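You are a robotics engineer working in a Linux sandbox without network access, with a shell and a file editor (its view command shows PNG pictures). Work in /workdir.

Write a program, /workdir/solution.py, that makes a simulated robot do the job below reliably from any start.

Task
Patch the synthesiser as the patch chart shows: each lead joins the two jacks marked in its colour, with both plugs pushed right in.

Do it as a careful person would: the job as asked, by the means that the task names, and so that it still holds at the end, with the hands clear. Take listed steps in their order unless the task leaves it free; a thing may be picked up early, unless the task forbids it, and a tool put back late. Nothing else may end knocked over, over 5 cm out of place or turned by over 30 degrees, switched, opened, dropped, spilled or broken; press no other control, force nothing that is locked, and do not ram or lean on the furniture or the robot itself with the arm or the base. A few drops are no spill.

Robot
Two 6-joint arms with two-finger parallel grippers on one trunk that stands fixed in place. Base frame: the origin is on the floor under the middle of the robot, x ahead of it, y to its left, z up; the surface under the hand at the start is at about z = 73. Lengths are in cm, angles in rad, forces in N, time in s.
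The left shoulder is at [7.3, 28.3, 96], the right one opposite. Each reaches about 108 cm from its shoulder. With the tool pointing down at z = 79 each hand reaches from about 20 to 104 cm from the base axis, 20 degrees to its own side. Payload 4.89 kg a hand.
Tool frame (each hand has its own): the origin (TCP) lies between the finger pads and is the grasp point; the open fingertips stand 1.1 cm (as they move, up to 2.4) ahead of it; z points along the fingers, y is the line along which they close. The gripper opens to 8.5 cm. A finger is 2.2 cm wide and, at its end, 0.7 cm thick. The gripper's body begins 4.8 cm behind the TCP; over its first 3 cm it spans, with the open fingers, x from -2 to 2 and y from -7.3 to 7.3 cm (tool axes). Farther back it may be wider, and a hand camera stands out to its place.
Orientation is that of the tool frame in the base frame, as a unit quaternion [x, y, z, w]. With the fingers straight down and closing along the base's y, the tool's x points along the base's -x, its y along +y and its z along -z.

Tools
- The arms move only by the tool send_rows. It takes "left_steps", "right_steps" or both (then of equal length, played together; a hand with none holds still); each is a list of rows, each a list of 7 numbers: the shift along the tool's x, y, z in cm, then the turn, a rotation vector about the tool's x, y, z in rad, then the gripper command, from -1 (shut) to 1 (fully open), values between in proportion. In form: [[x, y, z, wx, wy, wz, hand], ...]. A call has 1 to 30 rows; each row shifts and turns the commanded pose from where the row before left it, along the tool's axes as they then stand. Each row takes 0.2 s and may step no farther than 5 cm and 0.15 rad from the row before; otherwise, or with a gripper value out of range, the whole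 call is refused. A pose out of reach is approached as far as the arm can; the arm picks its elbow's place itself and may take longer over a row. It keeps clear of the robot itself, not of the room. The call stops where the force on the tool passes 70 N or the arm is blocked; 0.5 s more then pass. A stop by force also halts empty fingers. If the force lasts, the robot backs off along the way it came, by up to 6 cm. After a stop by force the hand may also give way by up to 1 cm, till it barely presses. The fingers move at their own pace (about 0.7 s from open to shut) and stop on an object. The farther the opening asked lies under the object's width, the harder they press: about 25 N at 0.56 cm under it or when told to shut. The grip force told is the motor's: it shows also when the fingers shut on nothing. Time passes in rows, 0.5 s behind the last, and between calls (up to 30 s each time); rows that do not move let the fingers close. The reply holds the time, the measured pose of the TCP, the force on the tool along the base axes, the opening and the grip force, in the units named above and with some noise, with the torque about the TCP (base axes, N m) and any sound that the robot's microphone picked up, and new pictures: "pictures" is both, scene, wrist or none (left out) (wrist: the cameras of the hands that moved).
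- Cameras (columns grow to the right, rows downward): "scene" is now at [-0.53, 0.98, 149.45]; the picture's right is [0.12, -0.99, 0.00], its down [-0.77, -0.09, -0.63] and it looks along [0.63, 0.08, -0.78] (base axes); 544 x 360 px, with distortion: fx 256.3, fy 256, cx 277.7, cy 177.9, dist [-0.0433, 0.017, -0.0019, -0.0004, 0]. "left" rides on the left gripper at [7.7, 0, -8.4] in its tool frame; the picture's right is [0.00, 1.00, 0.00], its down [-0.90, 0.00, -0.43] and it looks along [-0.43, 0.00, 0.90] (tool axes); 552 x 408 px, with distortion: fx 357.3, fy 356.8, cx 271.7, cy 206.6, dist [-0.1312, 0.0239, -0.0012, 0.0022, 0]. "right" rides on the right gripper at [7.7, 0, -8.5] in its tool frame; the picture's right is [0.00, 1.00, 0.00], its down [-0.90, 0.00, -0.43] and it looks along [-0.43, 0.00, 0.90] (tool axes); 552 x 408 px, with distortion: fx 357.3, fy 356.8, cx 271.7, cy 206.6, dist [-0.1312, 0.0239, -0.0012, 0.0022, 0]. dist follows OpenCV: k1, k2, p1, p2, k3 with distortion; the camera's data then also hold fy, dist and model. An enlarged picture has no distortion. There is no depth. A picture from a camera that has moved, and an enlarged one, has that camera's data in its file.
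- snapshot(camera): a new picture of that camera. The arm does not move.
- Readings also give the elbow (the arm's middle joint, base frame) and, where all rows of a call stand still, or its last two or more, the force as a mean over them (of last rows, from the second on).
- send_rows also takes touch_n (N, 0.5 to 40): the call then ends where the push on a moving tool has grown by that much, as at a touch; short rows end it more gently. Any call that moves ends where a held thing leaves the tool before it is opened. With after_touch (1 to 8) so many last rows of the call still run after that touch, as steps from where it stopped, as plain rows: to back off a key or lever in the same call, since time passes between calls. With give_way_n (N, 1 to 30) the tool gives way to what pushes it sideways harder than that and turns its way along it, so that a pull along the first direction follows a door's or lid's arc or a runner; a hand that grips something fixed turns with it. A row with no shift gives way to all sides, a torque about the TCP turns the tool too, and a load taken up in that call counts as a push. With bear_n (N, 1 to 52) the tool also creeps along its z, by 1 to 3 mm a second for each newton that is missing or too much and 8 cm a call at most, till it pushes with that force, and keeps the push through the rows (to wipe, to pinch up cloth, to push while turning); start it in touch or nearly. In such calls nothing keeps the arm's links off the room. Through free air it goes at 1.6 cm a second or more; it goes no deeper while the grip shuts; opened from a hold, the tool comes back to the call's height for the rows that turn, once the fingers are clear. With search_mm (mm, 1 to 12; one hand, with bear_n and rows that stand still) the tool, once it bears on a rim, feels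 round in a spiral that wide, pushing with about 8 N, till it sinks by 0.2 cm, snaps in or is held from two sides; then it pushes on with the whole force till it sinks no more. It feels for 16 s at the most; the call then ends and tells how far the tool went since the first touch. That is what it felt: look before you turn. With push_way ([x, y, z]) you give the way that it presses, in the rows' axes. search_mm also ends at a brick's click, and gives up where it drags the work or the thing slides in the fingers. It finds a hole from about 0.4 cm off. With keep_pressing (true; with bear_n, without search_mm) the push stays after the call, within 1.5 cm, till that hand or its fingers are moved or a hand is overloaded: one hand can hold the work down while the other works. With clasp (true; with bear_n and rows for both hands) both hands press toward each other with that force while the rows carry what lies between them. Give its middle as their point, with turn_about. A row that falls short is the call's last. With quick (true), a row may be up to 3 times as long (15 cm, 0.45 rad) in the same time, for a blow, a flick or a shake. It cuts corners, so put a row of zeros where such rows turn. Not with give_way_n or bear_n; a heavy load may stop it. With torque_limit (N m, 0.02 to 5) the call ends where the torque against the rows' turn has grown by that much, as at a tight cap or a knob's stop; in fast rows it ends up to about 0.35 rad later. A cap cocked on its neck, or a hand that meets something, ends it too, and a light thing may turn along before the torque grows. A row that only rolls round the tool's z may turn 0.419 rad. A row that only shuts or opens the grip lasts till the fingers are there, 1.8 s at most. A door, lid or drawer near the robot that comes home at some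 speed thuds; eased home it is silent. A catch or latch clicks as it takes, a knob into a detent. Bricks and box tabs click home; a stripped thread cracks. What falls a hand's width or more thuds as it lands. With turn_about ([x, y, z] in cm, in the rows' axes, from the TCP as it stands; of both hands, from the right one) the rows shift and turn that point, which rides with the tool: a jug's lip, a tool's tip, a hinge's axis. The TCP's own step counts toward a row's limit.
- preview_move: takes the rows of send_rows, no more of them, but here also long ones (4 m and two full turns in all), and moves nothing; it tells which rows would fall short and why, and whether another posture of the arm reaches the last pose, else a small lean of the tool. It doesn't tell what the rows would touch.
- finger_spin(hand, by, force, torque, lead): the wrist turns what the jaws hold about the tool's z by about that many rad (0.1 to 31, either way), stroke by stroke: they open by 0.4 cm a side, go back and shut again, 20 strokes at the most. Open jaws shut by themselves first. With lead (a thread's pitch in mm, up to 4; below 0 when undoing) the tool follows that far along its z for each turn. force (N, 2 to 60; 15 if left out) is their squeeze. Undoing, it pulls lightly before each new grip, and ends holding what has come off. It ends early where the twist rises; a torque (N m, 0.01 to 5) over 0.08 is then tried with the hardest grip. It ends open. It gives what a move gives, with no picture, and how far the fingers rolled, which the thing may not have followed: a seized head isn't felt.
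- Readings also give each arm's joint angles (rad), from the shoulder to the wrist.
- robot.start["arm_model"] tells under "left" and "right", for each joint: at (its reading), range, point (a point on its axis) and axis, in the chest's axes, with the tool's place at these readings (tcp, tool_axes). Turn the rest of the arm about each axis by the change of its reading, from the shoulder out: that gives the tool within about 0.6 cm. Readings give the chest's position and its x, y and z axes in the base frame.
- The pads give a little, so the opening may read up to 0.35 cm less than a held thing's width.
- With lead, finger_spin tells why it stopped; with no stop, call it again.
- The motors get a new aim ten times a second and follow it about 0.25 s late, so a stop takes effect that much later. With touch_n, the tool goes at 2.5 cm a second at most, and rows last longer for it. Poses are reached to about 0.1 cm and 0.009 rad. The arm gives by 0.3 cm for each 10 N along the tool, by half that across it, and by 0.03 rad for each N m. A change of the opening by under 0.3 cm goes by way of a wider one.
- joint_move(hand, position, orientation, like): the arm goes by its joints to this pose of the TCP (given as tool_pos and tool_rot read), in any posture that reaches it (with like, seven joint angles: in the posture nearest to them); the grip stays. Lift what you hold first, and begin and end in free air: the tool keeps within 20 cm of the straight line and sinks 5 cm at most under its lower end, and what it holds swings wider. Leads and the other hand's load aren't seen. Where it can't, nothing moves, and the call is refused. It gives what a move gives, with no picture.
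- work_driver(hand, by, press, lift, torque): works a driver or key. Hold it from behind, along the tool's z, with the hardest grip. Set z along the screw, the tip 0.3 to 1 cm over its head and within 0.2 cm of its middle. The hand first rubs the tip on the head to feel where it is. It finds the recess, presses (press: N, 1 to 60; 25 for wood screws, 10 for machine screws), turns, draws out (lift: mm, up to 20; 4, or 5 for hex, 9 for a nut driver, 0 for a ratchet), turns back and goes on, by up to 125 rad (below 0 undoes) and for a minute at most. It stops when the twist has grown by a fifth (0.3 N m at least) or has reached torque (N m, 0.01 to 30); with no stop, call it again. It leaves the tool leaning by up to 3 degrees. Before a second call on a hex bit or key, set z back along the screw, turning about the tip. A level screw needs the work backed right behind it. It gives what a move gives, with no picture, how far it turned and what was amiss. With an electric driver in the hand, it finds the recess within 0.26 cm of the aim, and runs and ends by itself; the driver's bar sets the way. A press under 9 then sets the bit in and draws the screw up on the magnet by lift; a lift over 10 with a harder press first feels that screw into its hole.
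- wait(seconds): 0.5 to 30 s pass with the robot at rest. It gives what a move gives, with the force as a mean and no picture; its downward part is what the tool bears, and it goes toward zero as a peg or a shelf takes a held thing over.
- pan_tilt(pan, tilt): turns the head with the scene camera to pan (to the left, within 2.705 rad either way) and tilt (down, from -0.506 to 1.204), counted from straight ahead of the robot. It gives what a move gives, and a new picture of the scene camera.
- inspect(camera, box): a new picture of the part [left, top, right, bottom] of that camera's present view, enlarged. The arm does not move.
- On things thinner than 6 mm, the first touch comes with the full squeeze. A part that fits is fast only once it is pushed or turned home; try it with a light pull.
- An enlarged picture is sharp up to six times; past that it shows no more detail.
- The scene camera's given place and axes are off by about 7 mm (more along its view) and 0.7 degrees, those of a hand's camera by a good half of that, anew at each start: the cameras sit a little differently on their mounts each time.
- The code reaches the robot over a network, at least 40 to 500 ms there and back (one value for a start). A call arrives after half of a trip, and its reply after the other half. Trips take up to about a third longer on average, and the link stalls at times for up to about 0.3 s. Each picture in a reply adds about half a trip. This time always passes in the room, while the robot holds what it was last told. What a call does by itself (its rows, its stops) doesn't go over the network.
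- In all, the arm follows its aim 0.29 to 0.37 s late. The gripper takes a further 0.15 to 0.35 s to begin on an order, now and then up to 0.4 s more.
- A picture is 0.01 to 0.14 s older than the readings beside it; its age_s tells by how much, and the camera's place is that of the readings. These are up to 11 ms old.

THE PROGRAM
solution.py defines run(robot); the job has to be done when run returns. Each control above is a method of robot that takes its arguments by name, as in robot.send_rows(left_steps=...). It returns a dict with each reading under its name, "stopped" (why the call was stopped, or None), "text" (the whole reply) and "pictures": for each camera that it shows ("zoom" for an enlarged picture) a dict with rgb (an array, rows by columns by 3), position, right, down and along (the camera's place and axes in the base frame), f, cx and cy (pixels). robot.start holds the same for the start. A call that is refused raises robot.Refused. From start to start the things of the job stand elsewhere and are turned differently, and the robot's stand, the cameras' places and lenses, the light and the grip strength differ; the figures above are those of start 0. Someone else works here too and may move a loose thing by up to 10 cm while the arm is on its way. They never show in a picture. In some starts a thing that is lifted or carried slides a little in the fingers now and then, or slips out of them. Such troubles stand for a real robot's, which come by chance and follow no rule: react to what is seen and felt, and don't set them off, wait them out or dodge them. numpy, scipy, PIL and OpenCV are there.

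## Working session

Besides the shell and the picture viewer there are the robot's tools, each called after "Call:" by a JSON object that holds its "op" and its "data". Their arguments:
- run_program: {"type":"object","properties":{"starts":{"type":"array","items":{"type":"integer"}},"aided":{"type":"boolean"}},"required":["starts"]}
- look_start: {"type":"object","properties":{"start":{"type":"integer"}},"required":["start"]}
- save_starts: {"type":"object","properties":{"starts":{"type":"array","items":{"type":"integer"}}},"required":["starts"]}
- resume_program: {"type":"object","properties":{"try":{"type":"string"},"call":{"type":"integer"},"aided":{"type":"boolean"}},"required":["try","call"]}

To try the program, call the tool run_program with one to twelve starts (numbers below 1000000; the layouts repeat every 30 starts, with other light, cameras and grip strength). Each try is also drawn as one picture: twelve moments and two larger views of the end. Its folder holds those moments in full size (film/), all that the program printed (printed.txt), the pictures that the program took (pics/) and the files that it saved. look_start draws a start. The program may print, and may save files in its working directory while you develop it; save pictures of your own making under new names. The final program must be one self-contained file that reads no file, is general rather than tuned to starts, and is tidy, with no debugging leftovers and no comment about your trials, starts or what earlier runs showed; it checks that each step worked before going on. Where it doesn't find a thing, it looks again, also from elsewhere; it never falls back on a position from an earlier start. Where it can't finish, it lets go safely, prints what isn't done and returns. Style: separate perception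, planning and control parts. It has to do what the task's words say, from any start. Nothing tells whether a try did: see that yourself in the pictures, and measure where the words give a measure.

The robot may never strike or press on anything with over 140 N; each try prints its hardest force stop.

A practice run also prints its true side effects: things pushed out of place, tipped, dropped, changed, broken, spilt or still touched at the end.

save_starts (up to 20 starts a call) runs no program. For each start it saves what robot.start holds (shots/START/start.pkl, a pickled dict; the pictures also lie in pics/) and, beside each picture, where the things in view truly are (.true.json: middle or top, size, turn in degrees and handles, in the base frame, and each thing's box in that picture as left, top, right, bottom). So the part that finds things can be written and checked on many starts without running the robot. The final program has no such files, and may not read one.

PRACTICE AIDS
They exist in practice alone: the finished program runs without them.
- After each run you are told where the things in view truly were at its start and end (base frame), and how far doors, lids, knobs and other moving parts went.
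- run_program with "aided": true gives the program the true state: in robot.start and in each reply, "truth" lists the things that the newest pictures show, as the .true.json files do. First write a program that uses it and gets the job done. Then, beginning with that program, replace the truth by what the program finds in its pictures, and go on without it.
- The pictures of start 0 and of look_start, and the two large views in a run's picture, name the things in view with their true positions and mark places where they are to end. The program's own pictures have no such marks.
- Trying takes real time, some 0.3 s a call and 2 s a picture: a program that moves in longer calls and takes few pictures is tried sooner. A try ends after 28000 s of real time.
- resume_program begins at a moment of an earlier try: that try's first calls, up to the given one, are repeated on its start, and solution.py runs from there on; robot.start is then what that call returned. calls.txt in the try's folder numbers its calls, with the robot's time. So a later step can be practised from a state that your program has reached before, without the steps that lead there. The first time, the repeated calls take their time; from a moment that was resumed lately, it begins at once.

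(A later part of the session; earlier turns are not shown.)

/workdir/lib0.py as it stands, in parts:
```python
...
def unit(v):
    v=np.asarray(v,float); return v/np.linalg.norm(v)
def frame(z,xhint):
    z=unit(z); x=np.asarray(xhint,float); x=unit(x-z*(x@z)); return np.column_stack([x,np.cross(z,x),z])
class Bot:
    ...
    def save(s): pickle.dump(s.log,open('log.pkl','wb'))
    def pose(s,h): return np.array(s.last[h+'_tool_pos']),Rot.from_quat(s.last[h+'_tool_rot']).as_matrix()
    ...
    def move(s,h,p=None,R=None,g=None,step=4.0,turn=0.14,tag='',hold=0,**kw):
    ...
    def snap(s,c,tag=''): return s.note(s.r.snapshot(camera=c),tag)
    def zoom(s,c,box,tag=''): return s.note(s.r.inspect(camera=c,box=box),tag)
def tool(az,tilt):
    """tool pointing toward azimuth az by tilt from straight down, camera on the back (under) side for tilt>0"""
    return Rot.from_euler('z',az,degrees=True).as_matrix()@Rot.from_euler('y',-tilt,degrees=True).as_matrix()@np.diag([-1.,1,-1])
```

```bash
cd /workdir; ls runs/004_start15/pics; cat > mont.py <<'EOF'
import sys,cv2,numpy as np,glob
def mont(ims,out,cols=3,w=552,h=410,labels=None):
    T=[]
    for i,im in enumerate(ims):
        s=min(w/im.shape[1],h/im.shape[0]); im=cv2.resize(im,(int(im.shape[1]*s),int(im.shape[0]*s)),interpolation=cv2.INTER_AREA if s<1 else cv2.INTER_CUBIC)
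        t=np.zeros((h,w,3),np.uint8); t[:im.shape[0],:im.shape[1]]=im
        if labels: cv2.putText(t,labels[i],(3,14),0,0.5,(0,0,0),3); cv2.putText(t,labels[i],(3,14),0,0.5,(0,255,255),1)
        T.append(t)
    cols=min(cols,len(T))
    while len(T)%cols: T.append(T[0]*0)
    cv2.imwrite(out,np.vstack([np.hstack(T[i:i+cols]) for i in range(0,len(T),cols)]))
if __name__=='__main__':
    a=sys.argv[1:]; cols=3; w=552
    if a[0].startswith('-c'): cols=int(a.pop(0)[2:])
    if a[0].startswith('-w'): w=int(a.pop(0)[2:])
    mont([cv2.imread(f) for f in a],'/workdir/v/m.png',cols,w,int(w*410/552),[f.split('/')[-1][:-4] for f in a])
EOF
python3 mont.py $(ls runs/004_start15/pics/*.png | grep -v 000_)
```

```text
000_left.json
000_left.png
000_right.json
000_right.png
000_scene.json
000_scene.png
001_zoom.json
001_zoom.png
002_zoom.json
002_zoom.png
004_right.json
004_right.png
006_right.json
006_right.png
008_right.json
008_right.png
008_scene.json
008_scene.png
009_zoom.json
009_zoom.png
010_right.json
010_right.png
010_scene.json
010_scene.png
```

View /workdir/v/m.png

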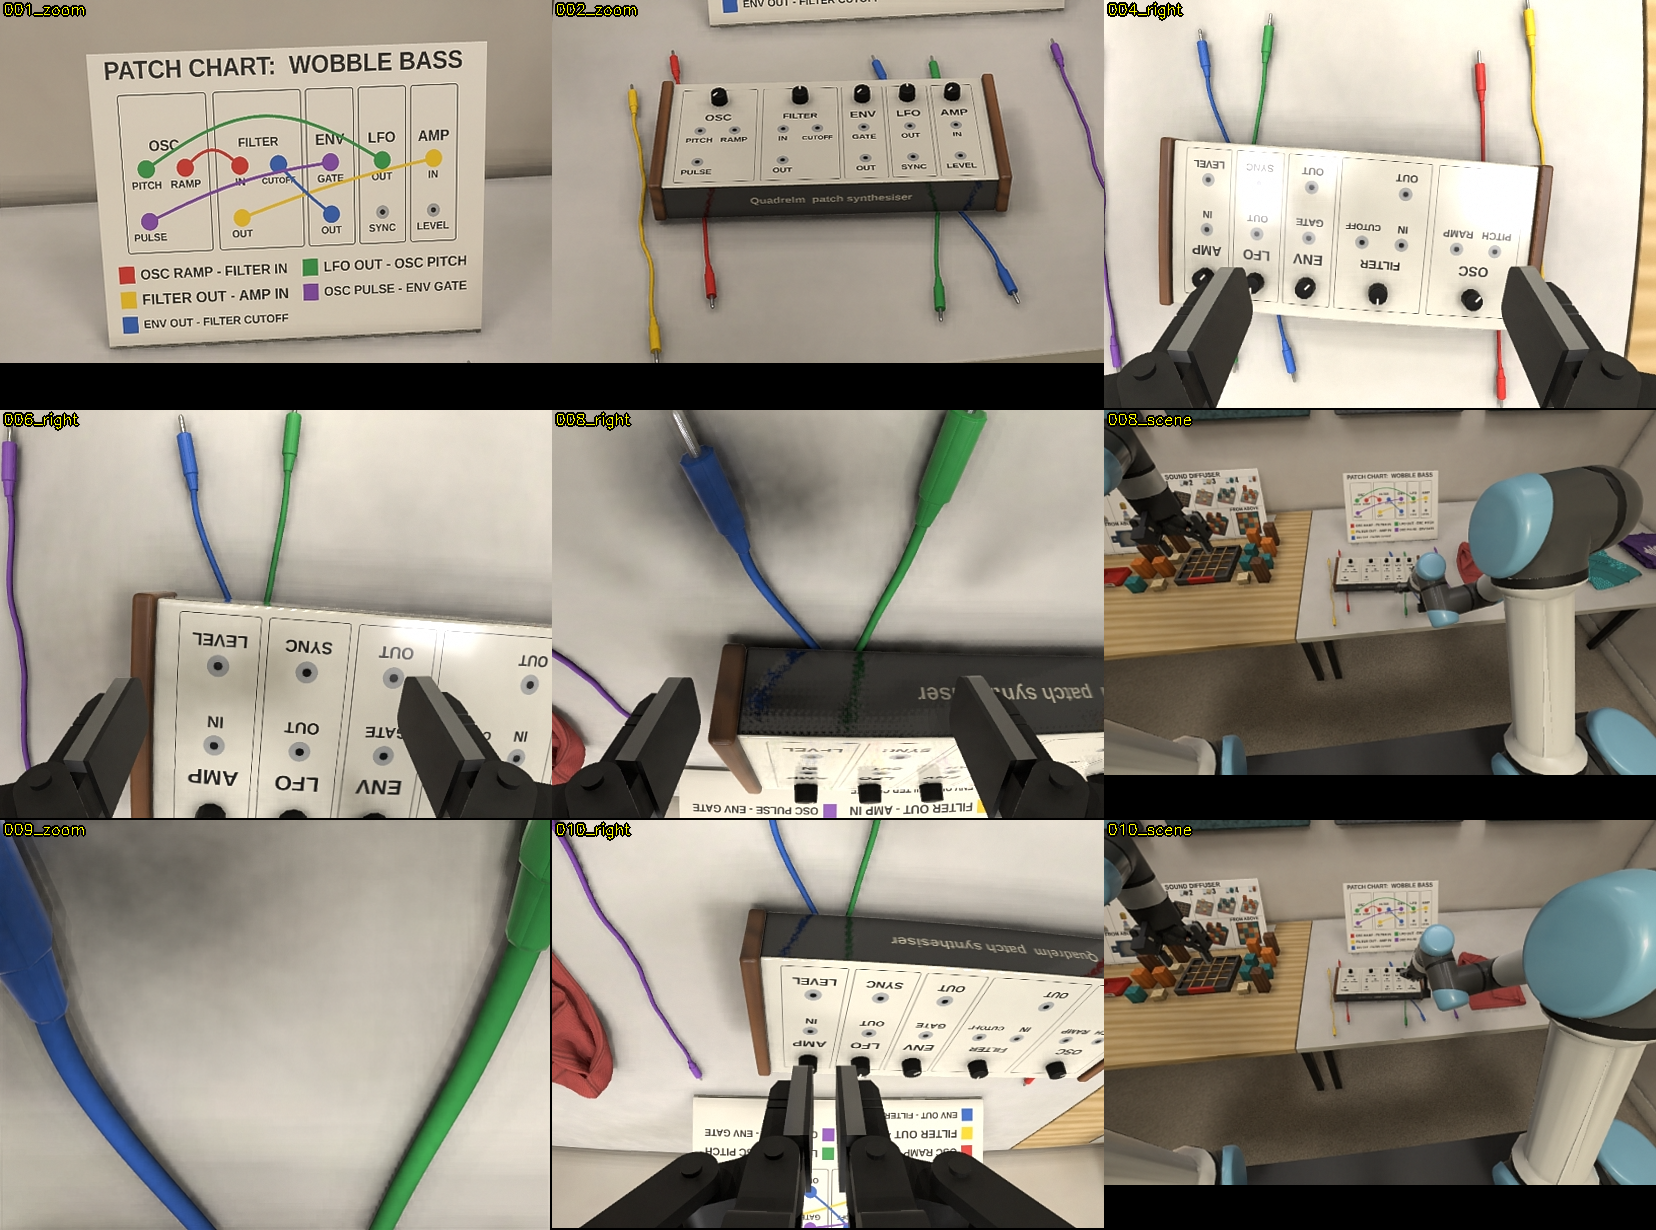

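```bash
cd /workdir; cat > solution.py <<'EOF'
import sys; sys.path.insert(0,'/workdir')
from lib0 import *
def plugs(truth,col):
    P=[np.array(t['centre']) for t in truth if t['name']==col+' patch plug']
    L=[t for t in truth if t['name']==col+' patch lead'][0]
    out=[]
    for p in sorted(P,key=lambda p:p[0]):
        e=min(L['corners'],key=lambda c:np.linalg.norm(p-c)); out.append((p,unit(p-e)))
    return out
def run(robot):
    b=Bot(robot)
    p,a=plugs(robot.start['truth'],'blue')[0]
    a[2]=0;a=unit(a)
    up=np.array([0,0,1.])
    th=np.radians(45)
    R=frame(a*np.sin(th)-up*np.cos(th),a)
    b.move('left',[55,40,110])
    c=p-0.3*a
    def tcp(c,h): 
        corner=np.array([c[0],c[1],73+h]); return corner-R@np.array([-1.1,0,2.4])
    b.move('right',tcp(c,8),R,g=-0.4,pictures='wrist',hold=2)
    b.move('right',tcp(c,1),R,pictures='wrist')
    b.move('right',tcp(c,-1),R,touch_n=3,step=0.2,tag='touch')
    q=b.pose('right')[0]; print('touch at corner z',(q+R@np.array([-1.1,0,2.4]))[2])
    b.move('right',q+up*0.2,R,pictures='wrist')
    b.move('right',g=-1,hold=5,pictures='wrist')
    q=b.pose('right')[0]
    b.move('right',q+up*1.0,R,pictures='wrist',hold=2)
    for i in range(1,8):
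        r=b.move('right',q+up*1.0+a*2*i,R,step=0.5,touch_n=12,hold=2,tag='pull')
        b.zoom('scene',[210,125,330,215],'synth')
        if r['stopped']: break
    b.snap('right')
    b.save()
EOF
```

```text
(no output)
```

Call:
{"op": "run_program", "data": {"starts": [15], "aided": true}}

```text
start 15: the program ran to its end; ended at 35 s after 22 calls; force stops 0; side effects: none; picture: runs/005_start15/film.png
truly, at the start (base frame, cm): red patch lead middle [78.6, 6.6, 73.2]; red patch plug middle [62.3, 5.1, 73.5], turned 97.0 degrees; red patch plug middle [94.8, 8.4, 73.5], turned -105.0 degrees; yellow patch lead middle [73.1, 11.5, 73.2]; yellow patch plug middle [56.7, 10.1, 73.5], turned -89.0 degrees; yellow patch plug middle [89.4, 12.9, 73.5], turned 97.0 degrees; blue patch lead middle [75.4, -17.9, 73.3]; blue patch plug middle [59.6, -22.2, 73.5], turned -81.0 degrees; blue patch plug middle [91.5, -14.2, 73.5], turned 102.0 degrees; green patch lead middle [74.4, -18.6, 73.3]; green patch plug middle [58.4, -15.6, 73.5], turned 84.0 degrees; green patch plug middle [90.6, -20.4, 73.5], turned -91.0 degrees; purple patch lead middle [75.7, -34.7, 73.2]; purple patch plug middle [59.3, -34.6, 73.5], turned -93.0 degrees; purple patch plug middle [92.1, -34.7, 73.5], turned 91.0 degrees; synthesiser amplifier knob middle [80.8, -20.4, 78.7], turned to 0.0 degrees (shut 0.0, open 280.0)
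truly, at the end (base frame, cm): red patch lead middle [78.6, 6.6, 73.2]; red patch plug middle [62.3, 5.1, 73.5], turned 97.0 degrees; red patch plug middle [94.8, 8.4, 73.5], turned -105.0 degrees; yellow patch lead middle [73.1, 11.5, 73.2]; yellow patch plug middle [56.7, 10.1, 73.5], turned -89.0 degrees; yellow patch plug middle [89.4, 12.9, 73.5], turned 97.0 degrees; blue patch lead middle [75.4, -17.9, 73.3]; blue patch plug middle [59.6, -22.3, 73.5], turned -80.0 degrees; blue patch plug middle [91.5, -14.2, 73.5], turned 102.0 degrees; green patch lead middle [74.4, -18.6, 73.3]; green patch plug middle [58.4, -15.6, 73.5], turned 84.0 degrees; green patch plug middle [90.6, -20.4, 73.5], turned -91.0 degrees; purple patch lead middle [75.7, -34.7, 73.2]; purple patch plug middle [59.3, -34.6, 73.5], turned -93.0 degrees; synthesiser amplifier knob middle [80.8, -20.4, 78.7], turned to 0.0 degrees (shut 0.0, open 280.0); synthesiser middle [77.3, -7.4, 75.7], turned -95.0 degrees
truly, parts that move: synthesiser amplifier knob turns from 0 (shut) to 280 (open) degrees: 0 at the start, 0 to 0 on the way, 0 at the end; synthesiser modulator knob turns from 0 (shut) to 280 (open) degrees: 140 at the start, 140 to 140 on the way, 140 at the end; synthesiser envelope knob turns from 0 (shut) to 280 (open) degrees: 0 at the start, 0 to 0 on the way, 0 at the end
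 left t 2.0 err [-0.12 -0.01 -0.12] [ 0.004 -0.002  0.   ] F [0.0, 0.5, 0.3] gap 8.53 0.1
 right t 4.6 err [-0.16  0.07 -0.05] [-0.0008  0.0016 -0.0004] F [-0.2, 0.0, -0.8] gap 2.54 0.0
 right t 5.9 err [ 0.12 -0.06  0.03] [-0.0009  0.0042 -0.0007] F [0.6, 0.0, -0.1] gap 2.54 0.1
STOP stopped in row 6 (right hand): the force on the tool changed by as much as was asked; the commanded pose now lies on the row's line, as far along as the tool got
touch right t 7.8 err [ 0.12 -0.05  1.38] [-0.0005 -0.002  -0.0003] F [-0.4, -0.5, 1.0] gap 2.54 0.0
touch at corner z 73.37512626584707
 right t 8.8 err [-0.02  0.    0.01] [-0.0005 -0.002  -0.0003] F [0.6, -1.0, 0.1] gap 2.54 0.1
 right t 15.8 err [0.02 0.01 0.33] [-0.0002  0.0018 -0.0001] F [0.7, 0.4, 8.0] gap 0.0 10.5
STOP stopped in row 3 (right hand): the held thing left the tool; the commanded pose is now the measured one
 right t 17.1 err [ 0.    0.02 -0.42] [-0.0006 -0.0002 -0.0004] F [0.2, 0.4, 0.3] gap 0.0 15.2
pull right t 19.5 err [ 0.04 -0.03  0.  ] [-0.0006 -0.0002 -0.0004] F [0.5, -0.2, 0.3] gap 0.0 15.2
pull right t 22.0 err [-0.03  0.06  0.  ] [-0.0006 -0.0002 -0.0004] F [-0.9, -0.9, 0.0] gap 0.0 15.9
pull right t 24.3 err [-0.04 -0.03  0.05] [-0.0006 -0.0002 -0.0004] F [0.4, 0.6, -0.7] gap 0.0 14.5
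pull right t 26.7 err [ 0.   -0.07 -0.04] [-0.0006 -0.0002 -0.0004] F [-0.2, -0.3, -0.2] gap 0.0 15.2
pull right t 29.0 err [0.03 0.08 0.07] [-0.0006 -0.0002 -0.0004] F [0.1, 0.4, -0.4] gap 0.0 15.1
pull right t 31.5 err [-0.05  0.01  0.02] [-0.0006 -0.0002 -0.0004] F [-0.5, 0.2, -0.3] gap 0.0 15.1
pull right t 33.9 err [-0.02  0.01 -0.11] [-0.0006 -0.0002 -0.0004] F [0.3, 0.1, -0.4] gap 0.0 15.7
```

```bash
cd /workdir; ls runs/005_start15/pics/*.png runs/005_start15/film; cat runs/005_start15/calls.txt | cut -c1-200 | head -12; python3 mont.py $(ls runs/005_start15/pics/*right.png | grep -v 000_ | head -5) $(ls runs/005_start15/pics/*zoom.png | head -1)
```

```text
runs/005_start15/pics/000_left.png
runs/005_start15/pics/000_right.png
runs/005_start15/pics/000_scene.png
runs/005_start15/pics/002_right.png
runs/005_start15/pics/003_right.png
runs/005_start15/pics/006_right.png
runs/005_start15/pics/007_right.png
runs/005_start15/pics/009_right.png
runs/005_start15/pics/011_zoom.png
runs/005_start15/pics/014_zoom.png
runs/005_start15/pics/016_zoom.png
runs/005_start15/pics/018_zoom.png
runs/005_start15/pics/021_zoom.png
runs/005_start15/pics/023_zoom.png
runs/005_start15/pics/025_zoom.png
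runs/005_start15/pics/026_right.png

runs/005_start15/film:
00_0s.png
01_6s.png
02_6s.png
03_16s.png
04_16s.png
05_22s.png
06_22s.png
07_29s.png
08_29s.png
09_35s.png
10_35s.png
11_35s.png
1 2.0 s send_rows
2 4.6 s send_rows
3 5.9 s send_rows
4 7.8 s send_rows
5 8.8 s send_rows
6 15.8 s send_rows
7 17.1 s send_rows
8 19.5 s send_rows
9 19.7 s inspect
10 22.0 s send_rows
11 22.2 s inspect
12 24.3 s send_rows
```

View /workdir/v/m.png

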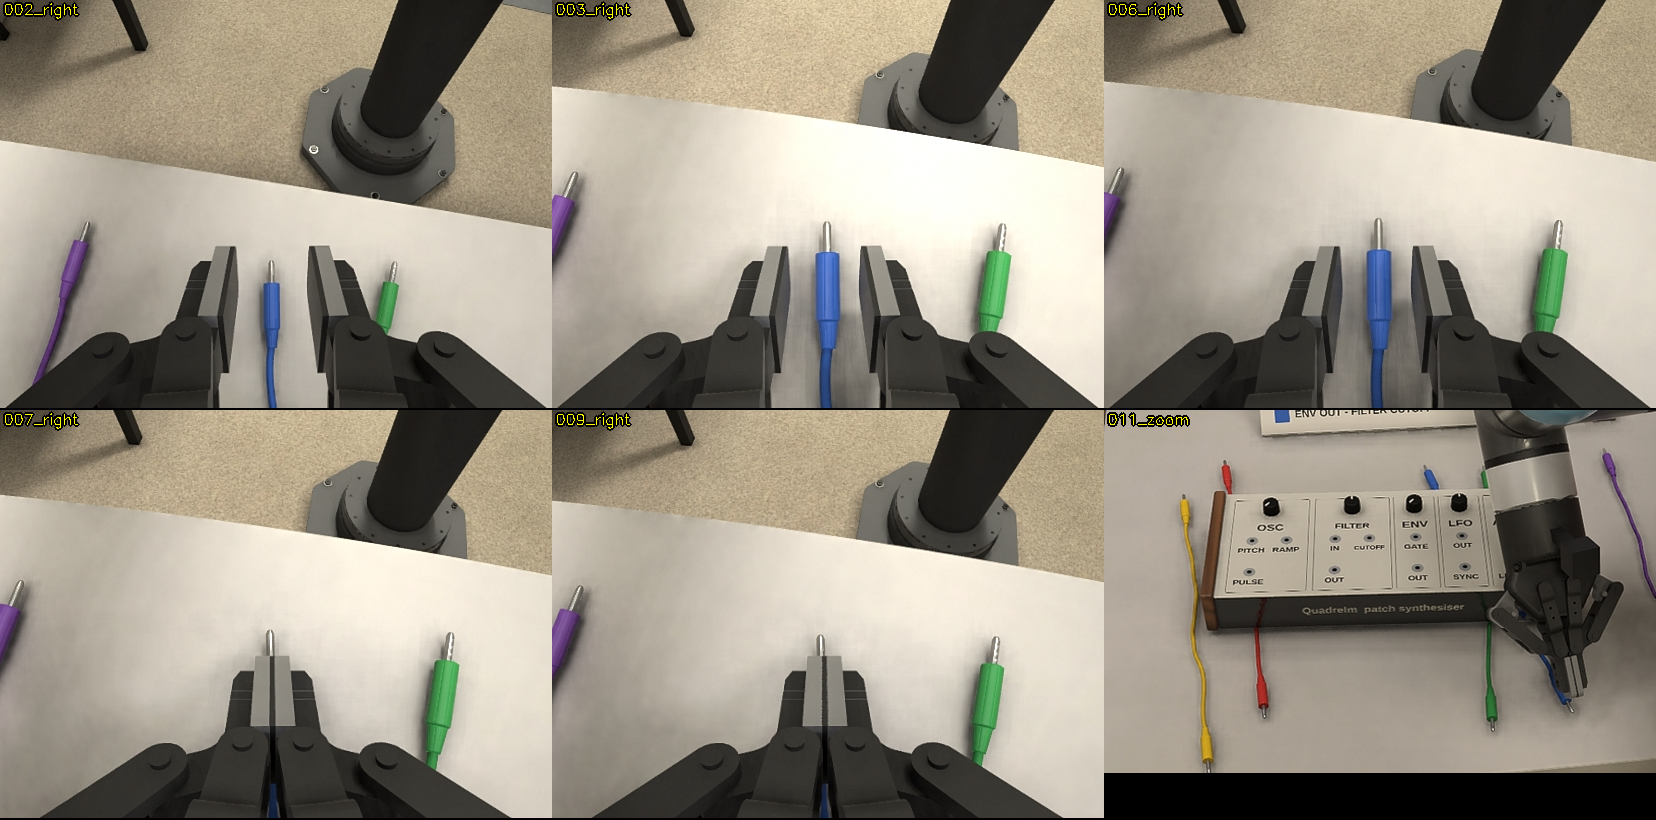

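```bash
cd /workdir; cat >> lib0.py <<'EOF'
def plugs(truth,col):
    P=[np.array(t['centre']) for t in truth if t['name']==col+' patch plug']
    L=[t for t in truth if t['name']==col+' patch lead'][0]
    out=[]
    for p in sorted(P,key=lambda p:p[0]):
        e=min(L['corners'],key=lambda c:np.linalg.norm(p-c)); out.append((p,unit(p-e)))
    return out
up=np.array([0,0,1.])
def grasp_rot(a,deg):
    a=unit([a[0],a[1],0]); th=np.radians(deg); return frame(a*np.sin(th)-up*np.cos(th),a)
EOF
cat > solution.py <<'EOF'
import sys; sys.path.insert(0,'/workdir')
from lib0 import *
def run(robot):
    b=Bot(robot)
    b.move('left',[55,40,110])
    for deg,gap in [(0,2.5),(0,1.6),(0,1.0),(0,0.0),(45,1.6),(30,1.6),(15,1.6)]:
        R=tool(0,-deg)
        g=gap/4.25-1
        b.move('right',[57,-29,77],R,g=g,hold=3)
        b.move('right',[57,-29,76],R,hold=1)
        r=b.move('right',[57,-29,74],R,touch_n=5,step=0.1,tag='touch')
        print('##',deg,gap,r['right_tool_pos'],r['right_force'])
        r=b.move('right',hold=3)
        print('##',deg,gap,r['right_tool_pos'],r['right_force'])
        if deg==0: b.zoom('right',[200,230,344,336],f'finger{gap}')
        b.move('right',[57,-29,78],R)
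    b.save()
EOF
```

```text
(no output)
```

Call:
{"op": "run_program", "data": {"starts": [15], "aided": true}}

```text
start 15: the program ran to its end; ended at 61 s after 40 calls; force stops 0; side effects: none; picture: runs/006_start15/film.png
truly, at the start (base frame, cm): red patch lead middle [78.6, 6.6, 73.2]; red patch plug middle [62.3, 5.1, 73.5], turned 97.0 degrees; red patch plug middle [94.8, 8.4, 73.5], turned -105.0 degrees; yellow patch lead middle [73.1, 11.5, 73.2]; yellow patch plug middle [56.7, 10.1, 73.5], turned -89.0 degrees; yellow patch plug middle [89.4, 12.9, 73.5], turned 97.0 degrees; blue patch lead middle [75.4, -17.9, 73.3]; blue patch plug middle [59.6, -22.2, 73.5], turned -81.0 degrees; blue patch plug middle [91.5, -14.2, 73.5], turned 102.0 degrees; green patch lead middle [74.4, -18.6, 73.3]; green patch plug middle [58.4, -15.6, 73.5], turned 84.0 degrees; green patch plug middle [90.6, -20.4, 73.5], turned -91.0 degrees; purple patch lead middle [75.7, -34.7, 73.2]; purple patch plug middle [59.3, -34.6, 73.5], turned -93.0 degrees; purple patch plug middle [92.1, -34.7, 73.5], turned 91.0 degrees; synthesiser amplifier knob middle [80.8, -20.4, 78.7], turned to 0.0 degrees (shut 0.0, open 280.0)
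truly, at the end (base frame, cm): red patch lead middle [78.6, 6.6, 73.2]; red patch plug middle [62.3, 5.1, 73.5], turned 97.0 degrees; red patch plug middle [94.8, 8.4, 73.5], turned -105.0 degrees; yellow patch lead middle [73.1, 11.5, 73.2]; yellow patch plug middle [56.7, 10.1, 73.5], turned -89.0 degrees; yellow patch plug middle [89.4, 12.9, 73.5], turned 97.0 degrees; blue patch plug middle [59.6, -22.2, 73.5], turned -81.0 degrees; blue patch plug middle [91.5, -14.2, 73.5], turned 102.0 degrees; green patch lead middle [74.4, -18.6, 73.3]; green patch plug middle [58.4, -15.6, 73.5], turned 84.0 degrees; green patch plug middle [90.6, -20.4, 73.5], turned -91.0 degrees; purple patch plug middle [59.3, -34.6, 73.5], turned -93.0 degrees; synthesiser modulator knob middle [81.2, -15.8, 78.7], turned to 140.0 degrees (shut 0.0, open 280.0); synthesiser middle [77.3, -7.4, 75.7], turned -95.0 degrees; synthesiser envelope knob middle [81.6, -11.2, 78.7], turned to 0.0 degrees (shut 0.0, open 280.0); red t-shirt middle [78.9, -54.6, 74.0]
truly, parts that move: synthesiser amplifier knob turns from 0 (shut) to 280 (open) degrees: 0 at the start, 0 to 0 on the way, 0 at the end; synthesiser modulator knob turns from 0 (shut) to 280 (open) degrees: 140 at the start, 140 to 140 on the way, 140 at the end; synthesiser envelope knob turns from 0 (shut) to 280 (open) degrees: 0 at the start, 0 to 0 on the way, 0 at the end
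0.004 0.006 0.006] F [0.2, 0.4, 0.1] gap 0.02 14.7
## 0 0.0 [56.92, -29.0, 75.38] [0.2, 0.4, 0.1]
 right t 35.4 err [0. 0. 0.] [0. 0. 0.] F [-1.2, -0.5, 0.8] gap 0.02 14.9
## 0 0.0 [56.92, -29.0, 75.38] [-1.2, -0.5, 0.8]
 right t 36.7 err [-0.02 -0.04  0.02] [-0.006 -0.006 -0.004] F [0.1, 0.2, -0.6] gap 0.02 15.3
 right t 39.4 err [0.02 0.08 0.01] [ 0.0026  0.0005 -0.0011] F [0.2, 0.5, 0.9] gap 1.61 0.1
 right t 40.5 err [ 0.   -0.02 -0.01] [ 0.0026  0.0031 -0.0011] F [0.1, -1.0, 0.0] gap 1.61 0.1
STOP stopped in row 9 (right hand): the force on the tool changed by as much as was asked; the commanded pose now lies on the row's line, as far along as the tool got
touch right t 43.0 err [ 0.04 -0.03  1.5 ] [-0.0041  0.0031  0.0048] F [1.0, -0.8, 1.2] gap 1.61 0.1
## 45 1.6 [57.04, -29.03, 75.5] [1.0, -0.8, 1.2]
 right t 44.6 err [0. 0. 0.] [0. 0. 0.] F [0.0, 0.8, -0.5] gap 1.61 0.1
## 45 1.6 [57.04, -29.03, 75.5] [0.0, 0.8, -0.5]
 right t 45.6 err [-0.01 -0.01  0.02] [ 0.0026 -0.0014 -0.0011] F [0.1, -0.1, 0.7] gap 1.61 0.1
 right t 47.5 err [ 0.01  0.08 -0.04] [-0.0014  0.0003 -0.0024] F [0.0, -0.1, 0.2] gap 1.61 0.0
 right t 48.7 err [ 0.03 -0.04 -0.02] [-0.0014  0.0022 -0.0024] F [-0.6, 0.1, -0.2] gap 1.61 0.1
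STOP stopped in row 7 (right hand): the force on the tool changed by as much as was asked; the commanded pose now lies on the row's line, as far along as the tool got
touch right t 50.7 err [-0.07 -0.01  1.65] [-0.0014  0.0022 -0.0024] F [0.4, 0.2, 0.6] gap 1.61 0.0
## 30 1.6 [56.93, -29.01, 75.65] [0.4, 0.2, 0.6]
 right t 52.4 err [0. 0. 0.] [0. 0. 0.] F [-1.0, 0.2, -0.9] gap 1.61 0.1
## 30 1.6 [56.93, -29.01, 75.65] [-1.0, 0.2, -0.9]
 right t 53.4 err [ 0.01 -0.04 -0.05] [-0.0035 -0.0079  0.0053] F [-0.1, 0.4, 0.1] gap 1.61 0.1
 right t 55.2 err [-0.04  0.04  0.04] [ 0.0042  0.0011 -0.0015] F [0.3, 0.0, 0.4] gap 1.61 0.0
 right t 56.4 err [ 0.01  0.06 -0.01] [ 0.0042  0.0011 -0.0015] F [-0.1, -0.5, 0.7] gap 1.61 0.1
STOP stopped in row 8 (right hand): the force on the tool changed by as much as was asked; the commanded pose now lies on the row's line, as far along as the tool got
touch right t 58.6 err [ 0.09 -0.02  1.64] [-0.0037  0.0011 -0.0025] F [0.0, 0.0, 0.2] gap 1.61 0.1
## 15 1.6 [57.09, -29.02, 75.64] [0.0, 0.0, 0.2]
 right t 60.3 err [-0.01  0.    0.  ] [0. 0. 0.] F [0.5, 0.2, 1.1] gap 1.61 0.1
## 15 1.6 [57.08, -29.02, 75.64] [0.5, 0.2, 1.1]
 right t 61.3 err [-0.12 -0.04 -0.08] [ 0.0042  0.0011 -0.0015] F [0.6, -0.1, -0.2] gap 1.61 0.0
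```

```bash
cd /workdir; grep '##' runs/006_start15/printed.txt | awk 'NR%2'; python3 - <<'EOF'
import pickle
L=pickle.load(open('runs/006_start15/log.pkl','rb'))
print([r['text'] for t,r in L if t=='touch'][0])
print([list(r.keys()) for t,r in L if t=='touch'][0])
EOF
python3 mont.py -c4 -w400 runs/006_start15/pics/*zoom.png
```

```text
## 0 2.5 [57.14, -29.04, 75.39] [0.9, -0.1, 0.3]
## 0 1.6 [56.95, -28.93, 75.44] [0.1, -0.1, 1.6]
## 0 1.0 [57.0, -28.99, 75.44] [-1.0, -0.8, 0.4]
## 0 0.0 [56.92, -29.0, 75.38] [0.2, 0.4, 0.1]
## 45 1.6 [57.04, -29.03, 75.5] [1.0, -0.8, 1.2]
## 30 1.6 [56.93, -29.01, 75.65] [0.4, 0.2, 0.6]
## 15 1.6 [57.09, -29.02, 75.64] [0.0, 0.0, 0.2]
time_s: 8.9
left_tool_pos: [54.91, 39.95, 109.89]
left_tool_rot: [0.0, 1.0, 0.0, 0.0]
left_force: [1.2, -0.2, 0.8]
left_torque: [0.02, 0.0, -0.02]
left_finger_gap: 8.53
left_gripper_force: 0.1
left_joint angles: [-0.236, -0.045, 0.0, 1.726, 1.682, 1.571, -0.234]
left_elbow: [4.28, 40.89, 138.58]
right_tool_pos: [57.14, -29.04, 75.39]
right_tool_rot: [-0.001, 1.0, 0.002, 0.0]
right_force: [0.9, -0.1, 0.3]
right_torque: [0.01, -0.02, -0.01]
right_finger_gap: 2.54
right_gripper_force: 0.0
right_joint angles: [-0.01, 0.508, 0.0, 2.087, 2.597, 1.567, -0.012]
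right_elbow: [26.84, -41.33, 133.17]
right joints allow a turn about the tool's z of: [2.967, -2.967]
chest position: [-0.02, 0.01, 95.99]
chest axes: [[1.0, 0.0, 0.0], [0.0, 1.0, 0.0], [0.0, 0.0, 1.0]]
head pan, tilt: [-0.124, 0.827]
stopped in row 10 (right hand): the force on the tool changed by as much as was asked; the commanded pose now lies on the row's line, as far along as the tool got
['stopped', 'text', 'time_s', 'left_tool_pos', 'left_tool_rot', 'left_force', 'left_torque', 'left_finger_gap', 'left_gripper_force', 'left_joint angles', 'left_elbow', 'right_tool_pos', 'right_tool_rot', 'right_force', 'right_torque', 'right_finger_gap', 'right_gripper_force', 'right_joint angles', 'right_elbow', "right joints allow a turn about the tool's z of", 'chest position', 'chest axes', 'head pan, tilt', 'stopped in row 10 (right hand)', 'truth', 'pictures']
```

View /workdir/v/m.png

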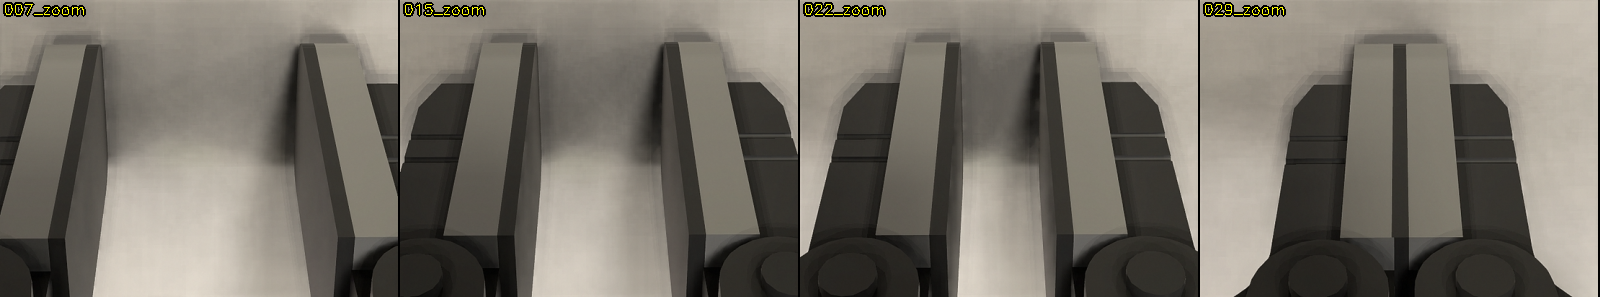

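```bash
cd /workdir; cat > solution.py <<'EOF'
import sys; sys.path.insert(0,'/workdir')
from lib0 import *
def run(robot):
    b=Bot(robot)
    p,a=plugs(robot.start['truth'],'blue')[0]
    a[2]=0;a=unit(a)
    R=grasp_rot(a,25)
    b.move('left',[55,40,110])
    c=p-0.1*a
    def tcp(c,h): 
        corner=np.array([c[0],c[1],73+h]); return corner-R@np.array([-1.1,0,2.4])
    b.move('right',tcp(c,8),R,g=-0.4,hold=2)
    b.move('right',tcp(c,1),R)
    b.move('right',tcp(c,-1),R,touch_n=4,step=0.2,tag='touch')
    q=b.pose('right')[0]; print('touch at corner z',(q+R@np.array([-1.1,0,2.4]))[2])
    b.move('right',g=-1,hold=0,pictures='wrist')
    q=b.pose('right')[0]
    b.move('right',q+up*1.0,R,pictures='wrist',hold=2)
    for i in range(1,9):
        r=b.move('right',q+up*1.0+a*2.5*i,R,step=0.5,touch_n=12,hold=2,tag='pull')
        b.zoom('scene',[210,125,330,215],'synth')
        if r['stopped']: break
    b.snap('right')
    b.save()
EOF
```

```text
(no output)
```

Call:
{"op": "run_program", "data": {"starts": [15], "aided": true}}

```text
start 15: the program ran to its end; ended at 19 s after 13 calls; force stops 0; side effects: none; picture: runs/007_start15/film.png
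truly, at the start (base frame, cm): red patch lead middle [78.6, 6.6, 73.2]; red patch plug middle [62.3, 5.1, 73.5], turned 97.0 degrees; red patch plug middle [94.8, 8.4, 73.5], turned -105.0 degrees; yellow patch lead middle [73.1, 11.5, 73.2]; yellow patch plug middle [56.7, 10.1, 73.5], turned -89.0 degrees; yellow patch plug middle [89.4, 12.9, 73.5], turned 97.0 degrees; blue patch lead middle [75.4, -17.9, 73.3]; blue patch plug middle [59.6, -22.2, 73.5], turned -81.0 degrees; blue patch plug middle [91.5, -14.2, 73.5], turned 102.0 degrees; green patch lead middle [74.4, -18.6, 73.3]; green patch plug middle [58.4, -15.6, 73.5], turned 84.0 degrees; green patch plug middle [90.6, -20.4, 73.5], turned -91.0 degrees; purple patch lead middle [75.7, -34.7, 73.2]; purple patch plug middle [59.3, -34.6, 73.5], turned -93.0 degrees; purple patch plug middle [92.1, -34.7, 73.5], turned 91.0 degrees; synthesiser amplifier knob middle [80.8, -20.4, 78.7], turned to 0.0 degrees (shut 0.0, open 280.0)
truly, at the end (base frame, cm): red patch lead middle [78.2, 7.1, 73.3]; red patch plug middle [62.3, 8.8, 73.5], turned 167.0 degrees; red patch plug middle [93.8, 10.9, 73.5], turned 115.0 degrees; yellow patch lead middle [73.5, 18.6, 73.4]; yellow patch plug middle [58.2, 21.5, 73.5], turned -115.0 degrees; yellow patch plug middle [88.6, 23.3, 73.6], turned 110.0 degrees; blue patch lead middle [68.8, -15.8, 73.3]; blue patch plug middle [54.3, -23.3, 73.5], turned -65.0 degrees; blue patch plug middle [83.3, -8.0, 73.5], turned 126.0 degrees; green patch lead middle [69.8, -14.0, 73.3]; green patch plug middle [65.4, -3.4, 73.5], turned 169.0 degrees; green patch plug middle [82.1, -10.5, 73.5], turned 138.0 degrees; purple patch lead middle [75.7, -34.7, 73.2];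 purple patch plug middle [59.3, -34.6, 73.5], turned -93.0 degrees; synthesiser amplifier knob middle [74.3, -20.6, 78.7], turned to 0.0 degrees (shut 0.0, open 280.0); synthesiser modulator knob middle [75.6, -16.2, 78.7], turned to 140.0 degrees (shut 0.0, open 280.0)
truly, parts that move: synthesiser amplifier knob turns from 0 (shut) to 280 (open) degrees: 0 at the start, 0 to 0 on the way, 0 at the end; synthesiser modulator knob turns from 0 (shut) to 280 (open) degrees: 140 at the start, 140 to 140 on the way, 140 at the end; synthesiser envelope knob turns from 0 (shut) to 280 (open) degrees: 0 at the start, 0 to 0 on the way, 0 at the end
 left t 2.0 err [-0.12 -0.01 -0.12] [ 0.004 -0.002  0.   ] F [0.0, 0.5, 0.3] gap 8.53 0.1
 right t 4.6 err [-0.19  0.07 -0.05] [-0.0012  0.0009  0.001 ] F [-0.2, -0.1, -0.8] gap 2.54 0.0
 right t 5.8 err [ 0.05 -0.01 -0.04] [-0.0014  0.0029  0.001 ] F [0.2, 1.1, -0.2] gap 2.54 0.1
STOP stopped in row 8 (right hand): the force on the tool changed by as much as was asked; the commanded pose now lies on the row's line, as far along as the tool got
touch right t 8.1 err [ 0.16 -0.03  1.  ] [-0.001  -0.001   0.0011] F [-0.6, 0.5, 0.9] gap 2.54 0.1
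touch at corner z 72.99998122319727
 right t 9.7 err [0.01 0.01 0.03] [0. 0. 0.] F [0.1, 0.0, 1.6] gap 1.02 19.9
 right t 11.2 err [ 0.   -0.02 -0.1 ] [-0.001  -0.001   0.0011] F [0.1, 0.5, -0.2] gap 1.02 19.5
pull right t 13.5 err [0.36 0.06 0.11] [-0.0023 -0.0094  0.001 ] F [10.8, 3.9, -2.8] gap 1.02 20.1
pull right t 16.3 err [0.04 0.03 0.06] [ 0.0042 -0.0093 -0.0098] F [11.0, 6.1, -1.8] gap 1.02 19.7
STOP stopped in row 8 (right hand): the held thing left the tool; the commanded pose is now the measured one
pull right t 18.7 err [-0.24 -0.15 -0.04] [-0.0017  0.0153  0.0069] F [-0.5, 0.3, 0.1] gap 0.01 14.5
```

```bash
cd /workdir; python3 mont.py $(ls runs/007_start15/pics/*.png | grep -v 000_)
```

```text
(no output)
```

View /workdir/v/m.png

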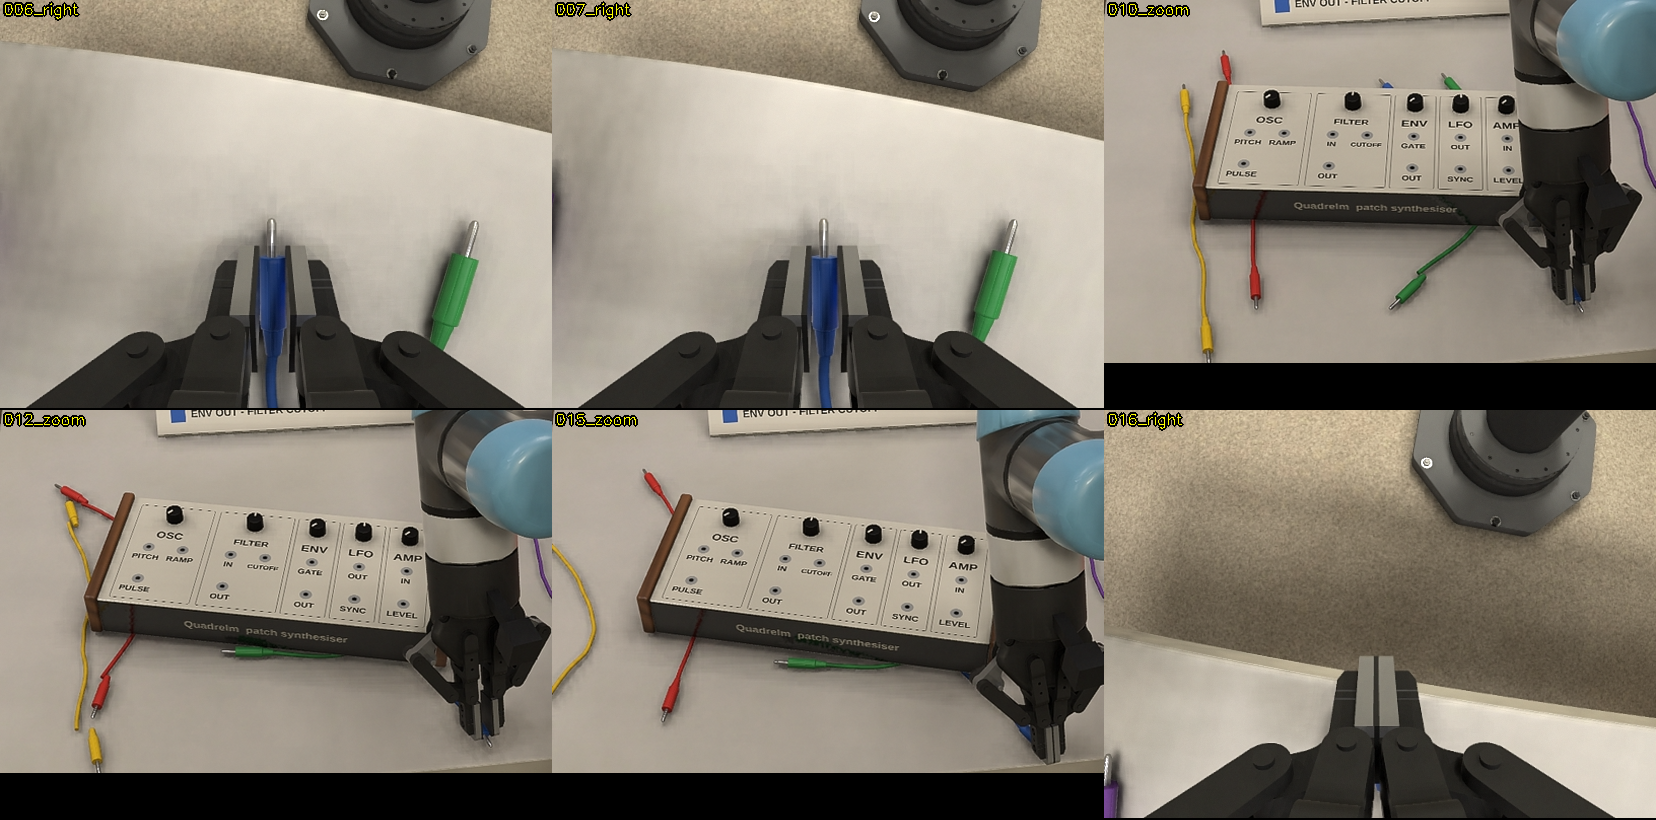

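```bash
cd /workdir; cat >> lib0.py <<'EOF'
class Cam:
    def __init__(s,p):
        s.rgb=p.get('rgb'); s.o=np.array(p['position'],float)
        M=np.column_stack([p['right'],p['down'],p['along']]).astype(float); u,_,v=np.linalg.svd(M); s.R=u@v
        s.K=np.array([[p['f'],0,p['cx']],[0,p.get('fy',p['f']),p['cy']],[0,0,1.]]); s.d=np.array(p.get('dist',np.zeros(5)),float)
    def proj(s,P):
        P=np.asarray(P,float); q=(P.reshape(-1,3)-s.o)@s.R
        return cv2.projectPoints(q,np.zeros(3),np.zeros(3),s.K,s.d)[0].reshape(P.shape[:-1]+(2,))
    def ray(s,uv):
        uv=np.asarray(uv,float); n=cv2.undistortPointsIter(uv.reshape(-1,1,2),s.K,s.d,None,None,(3,30,1e-8)).reshape(-1,2)
        return (np.column_stack([n,np.ones(len(n))])@s.R.T).reshape(uv.shape[:-1]+(3,))
    def onz(s,uv,z):
        r=s.ray(uv); return s.o+r*((z-s.o[2])/r[...,2:3])
def look(target,dist,az=0,tilt=0):
    """tool pose so that the hand camera looks at target from dist; tilt of the view axis from straight down toward az"""
    R=tool(az,tilt-25.5); al=R@np.array([-.431,0,.902])
    return np.asarray(target,float)-al*dist-R@np.array([7.7,0,-8.45]),R
def boxat(cam,P,half,W=552,H=408):
    u,v=cam.proj(P); hw=half; hh=half*H/W
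    u=np.clip(u,hw,W-hw); v=np.clip(v,hh,H-hh)
    return [int(u-hw),int(v-hh),int(u+hw),int(v+hh)]
EOF
cat > solution.py <<'EOF'
import sys; sys.path.insert(0,'/workdir')
from lib0 import *
def run(robot):
    b=Bot(robot)
    c=np.array([t['centre'] for t in robot.start['truth'] if 'knob' in t['name']][0])
    print(c)
    b.move('left',[50,45,110])
    mid=np.array([59,7.5,78.])
    for off,d,az,tilt in [((0,0),30,0,0),((0,8),22,0,10),((0,-8),22,0,10),((0,0),28,40,25),((0,0),28,-40,25)]:
        p,R=look(mid+[*off,0],d,az,tilt)
        r=b.move('right',p,R,hold=2,pictures='wrist',tag='view')
    # cheek from the front, low
    p,R=look([57,-9,78],16,0,65)
    r=b.move('right',p,R,hold=2,pictures='wrist',tag='cheek')
    b.move('right',p+[0,0,12])
    p,a=plugs(robot.start['truth'],'green')[0]
    q,R=look(p,18,0,0)
    r=b.move('right',q,R,hold=2,pictures='wrist',tag='plug')
    b.zoom('right',boxat(Cam(r['pictures']['right']),p,90),'plugz')
    b.save()
EOF
```

```text
(no output)
```

Call:
{"op": "run_program", "data": {"starts": [0], "aided": true}}

```text
start 0: the program ran to its end; ended at 23 s after 10 calls; force stops 0; side effects: none; picture: runs/008_start0/film.png
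truly, at the start (base frame, cm): red patch lead middle [74.3, 32.0, 73.2]; red patch plug middle [58.1, 29.9, 73.5], turned 93.0 degrees; red patch plug middle [90.4, 34.3, 73.5], turned -122.0 degrees; yellow patch lead middle [69.1, 31.1, 73.4]; yellow patch plug middle [53.1, 34.8, 73.5], turned -103.0 degrees; yellow patch plug middle [85.3, 28.9, 73.5], turned 87.0 degrees; blue patch lead middle [75.1, -19.7, 73.5]; blue patch plug middle [67.3, -32.7, 74.2], turned 27.0 degrees; blue patch plug middle [89.3, -14.7, 73.5], turned 89.0 degrees; green patch lead middle [61.9, -11.9, 73.2]; green patch plug middle [46.3, -16.9, 73.5], turned 109.0 degrees; green patch plug middle [77.5, -7.0, 73.5], turned -75.0 degrees; purple patch lead middle [77.1, -21.5, 73.2]; purple patch plug middle [61.0, -24.3, 73.5], turned -83.0 degrees; purple patch plug middle [93.3, -18.6, 73.5], turned 102.0 degrees; synthesiser oscillator knob middle [63.6, 20.3, 78.7], turned to 0.0 degrees (shut 0.0, open 280.0)
truly, at the end (base frame, cm): red patch lead middle [74.3, 32.0, 73.2]; red patch plug middle [58.1, 29.9, 73.5], turned 93.0 degrees; red patch plug middle [90.4, 34.3, 73.5], turned -122.0 degrees; yellow patch lead middle [69.1, 31.1, 73.4]; yellow patch plug middle [53.1, 34.8, 73.5], turned -103.0 degrees; yellow patch plug middle [85.3, 28.9, 73.5], turned 87.0 degrees; blue patch lead middle [75.1, -19.7, 73.5]; blue patch plug middle [67.3, -32.7, 74.2], turned 32.0 degrees; blue patch plug middle [89.3, -14.7, 73.5], turned 89.0 degrees; green patch lead middle [61.9, -11.9, 73.2]; green patch plug middle [46.3, -16.9, 73.5], turned 109.0 degrees; green patch plug middle [77.5, -7.0, 73.5], turned -75.0 degrees; purple patch plug middle [61.0, -24.3, 73.5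], turned -83.0 degrees; synthesiser modulator knob middle [62.8, 1.2, 78.7], turned to 140.0 degrees (shut 0.0, open 280.0); synthesiser envelope knob middle [63.0, 5.8, 78.7], turned to 0.0 degrees (shut 0.0, open 280.0); synthesiser middle [58.6, 9.4, 75.7], turned -92.0 degrees
truly, parts that move: synthesiser oscillator knob turns from 0 (shut) to 280 (open) degrees: 0 at the start, 0 to 0 on the way, 0 at the end; synthesiser amplifier knob turns from 0 (shut) to 280 (open) degrees: 0 at the start, 0 to 0 on the way, 0 at the end; synthesiser envelope knob turns from 0 (shut) to 280 (open) degrees: 0 at the start, 0 to 0 on the way, 0 at the end; synthesiser filter knob turns from 0 (shut) to 280 (open) degrees: 140 at the start, 140 to 140 on the way, 140 at the end; synthesiser modulator knob turns from 0 (shut) to 280 (open) degrees: 140 at the start, 140 to 140 on the way, 140 at the end
[63.6 20.3 78.7]
 left t 1.6 err [ 0.06 -0.18 -0.1 ] [ 0.002 -0.002  0.   ] F [-0.1, -0.3, 0.6] gap 8.52 0.2
view right t 4.5 err [ 0.14 -0.09  0.1 ] [ 0.0043 -0.0016 -0.0011] F [-0.3, -1.0, 0.3] gap 8.5 0.0
view right t 6.5 err [-0.03  0.28  0.14] [-0.0023  0.0042  0.0017] F [-0.6, -0.6, 0.6] gap 8.5 0.0
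view right t 8.8 err [-0.03  0.14  0.03] [-0.0042 -0.0037  0.0014] F [0.2, 1.2, -0.8] gap 8.5 0.1
view right t 11.3 err [-0.04 -0.28 -0.15] [ 0.0041  0.0034 -0.0042] F [0.0, 0.1, 0.1] gap 8.5 0.0
view right t 14.9 err [-0.06 -0.08 -0.17] [ 0.0048  0.0044 -0.0021] F [0.0, -0.5, 0.5] gap 8.5 0.0
cheek right t 17.6 err [ 0.05 -0.09  0.  ] [-0.0031 -0.0085  0.0032] F [-0.2, -0.1, -0.1] gap 8.5 0.0
 right t 19.2 err [-0.18  0.27 -0.09] [0.0007 0.0019 0.0019] F [-0.3, -1.0, 0.0] gap 8.5 0.0
plug right t 22.2 err [0.17 0.15 0.22] [0.002  0.0027 0.0004] F [-0.3, -0.2, 0.8] gap 8.5 0.0
```

```bash
cd /workdir; python3 mont.py $(ls runs/008_start0/pics/*.png | grep -v 000_ | sed -n '1p;2p;3p;4p;6p;8p')
```

```text
(no output)
```

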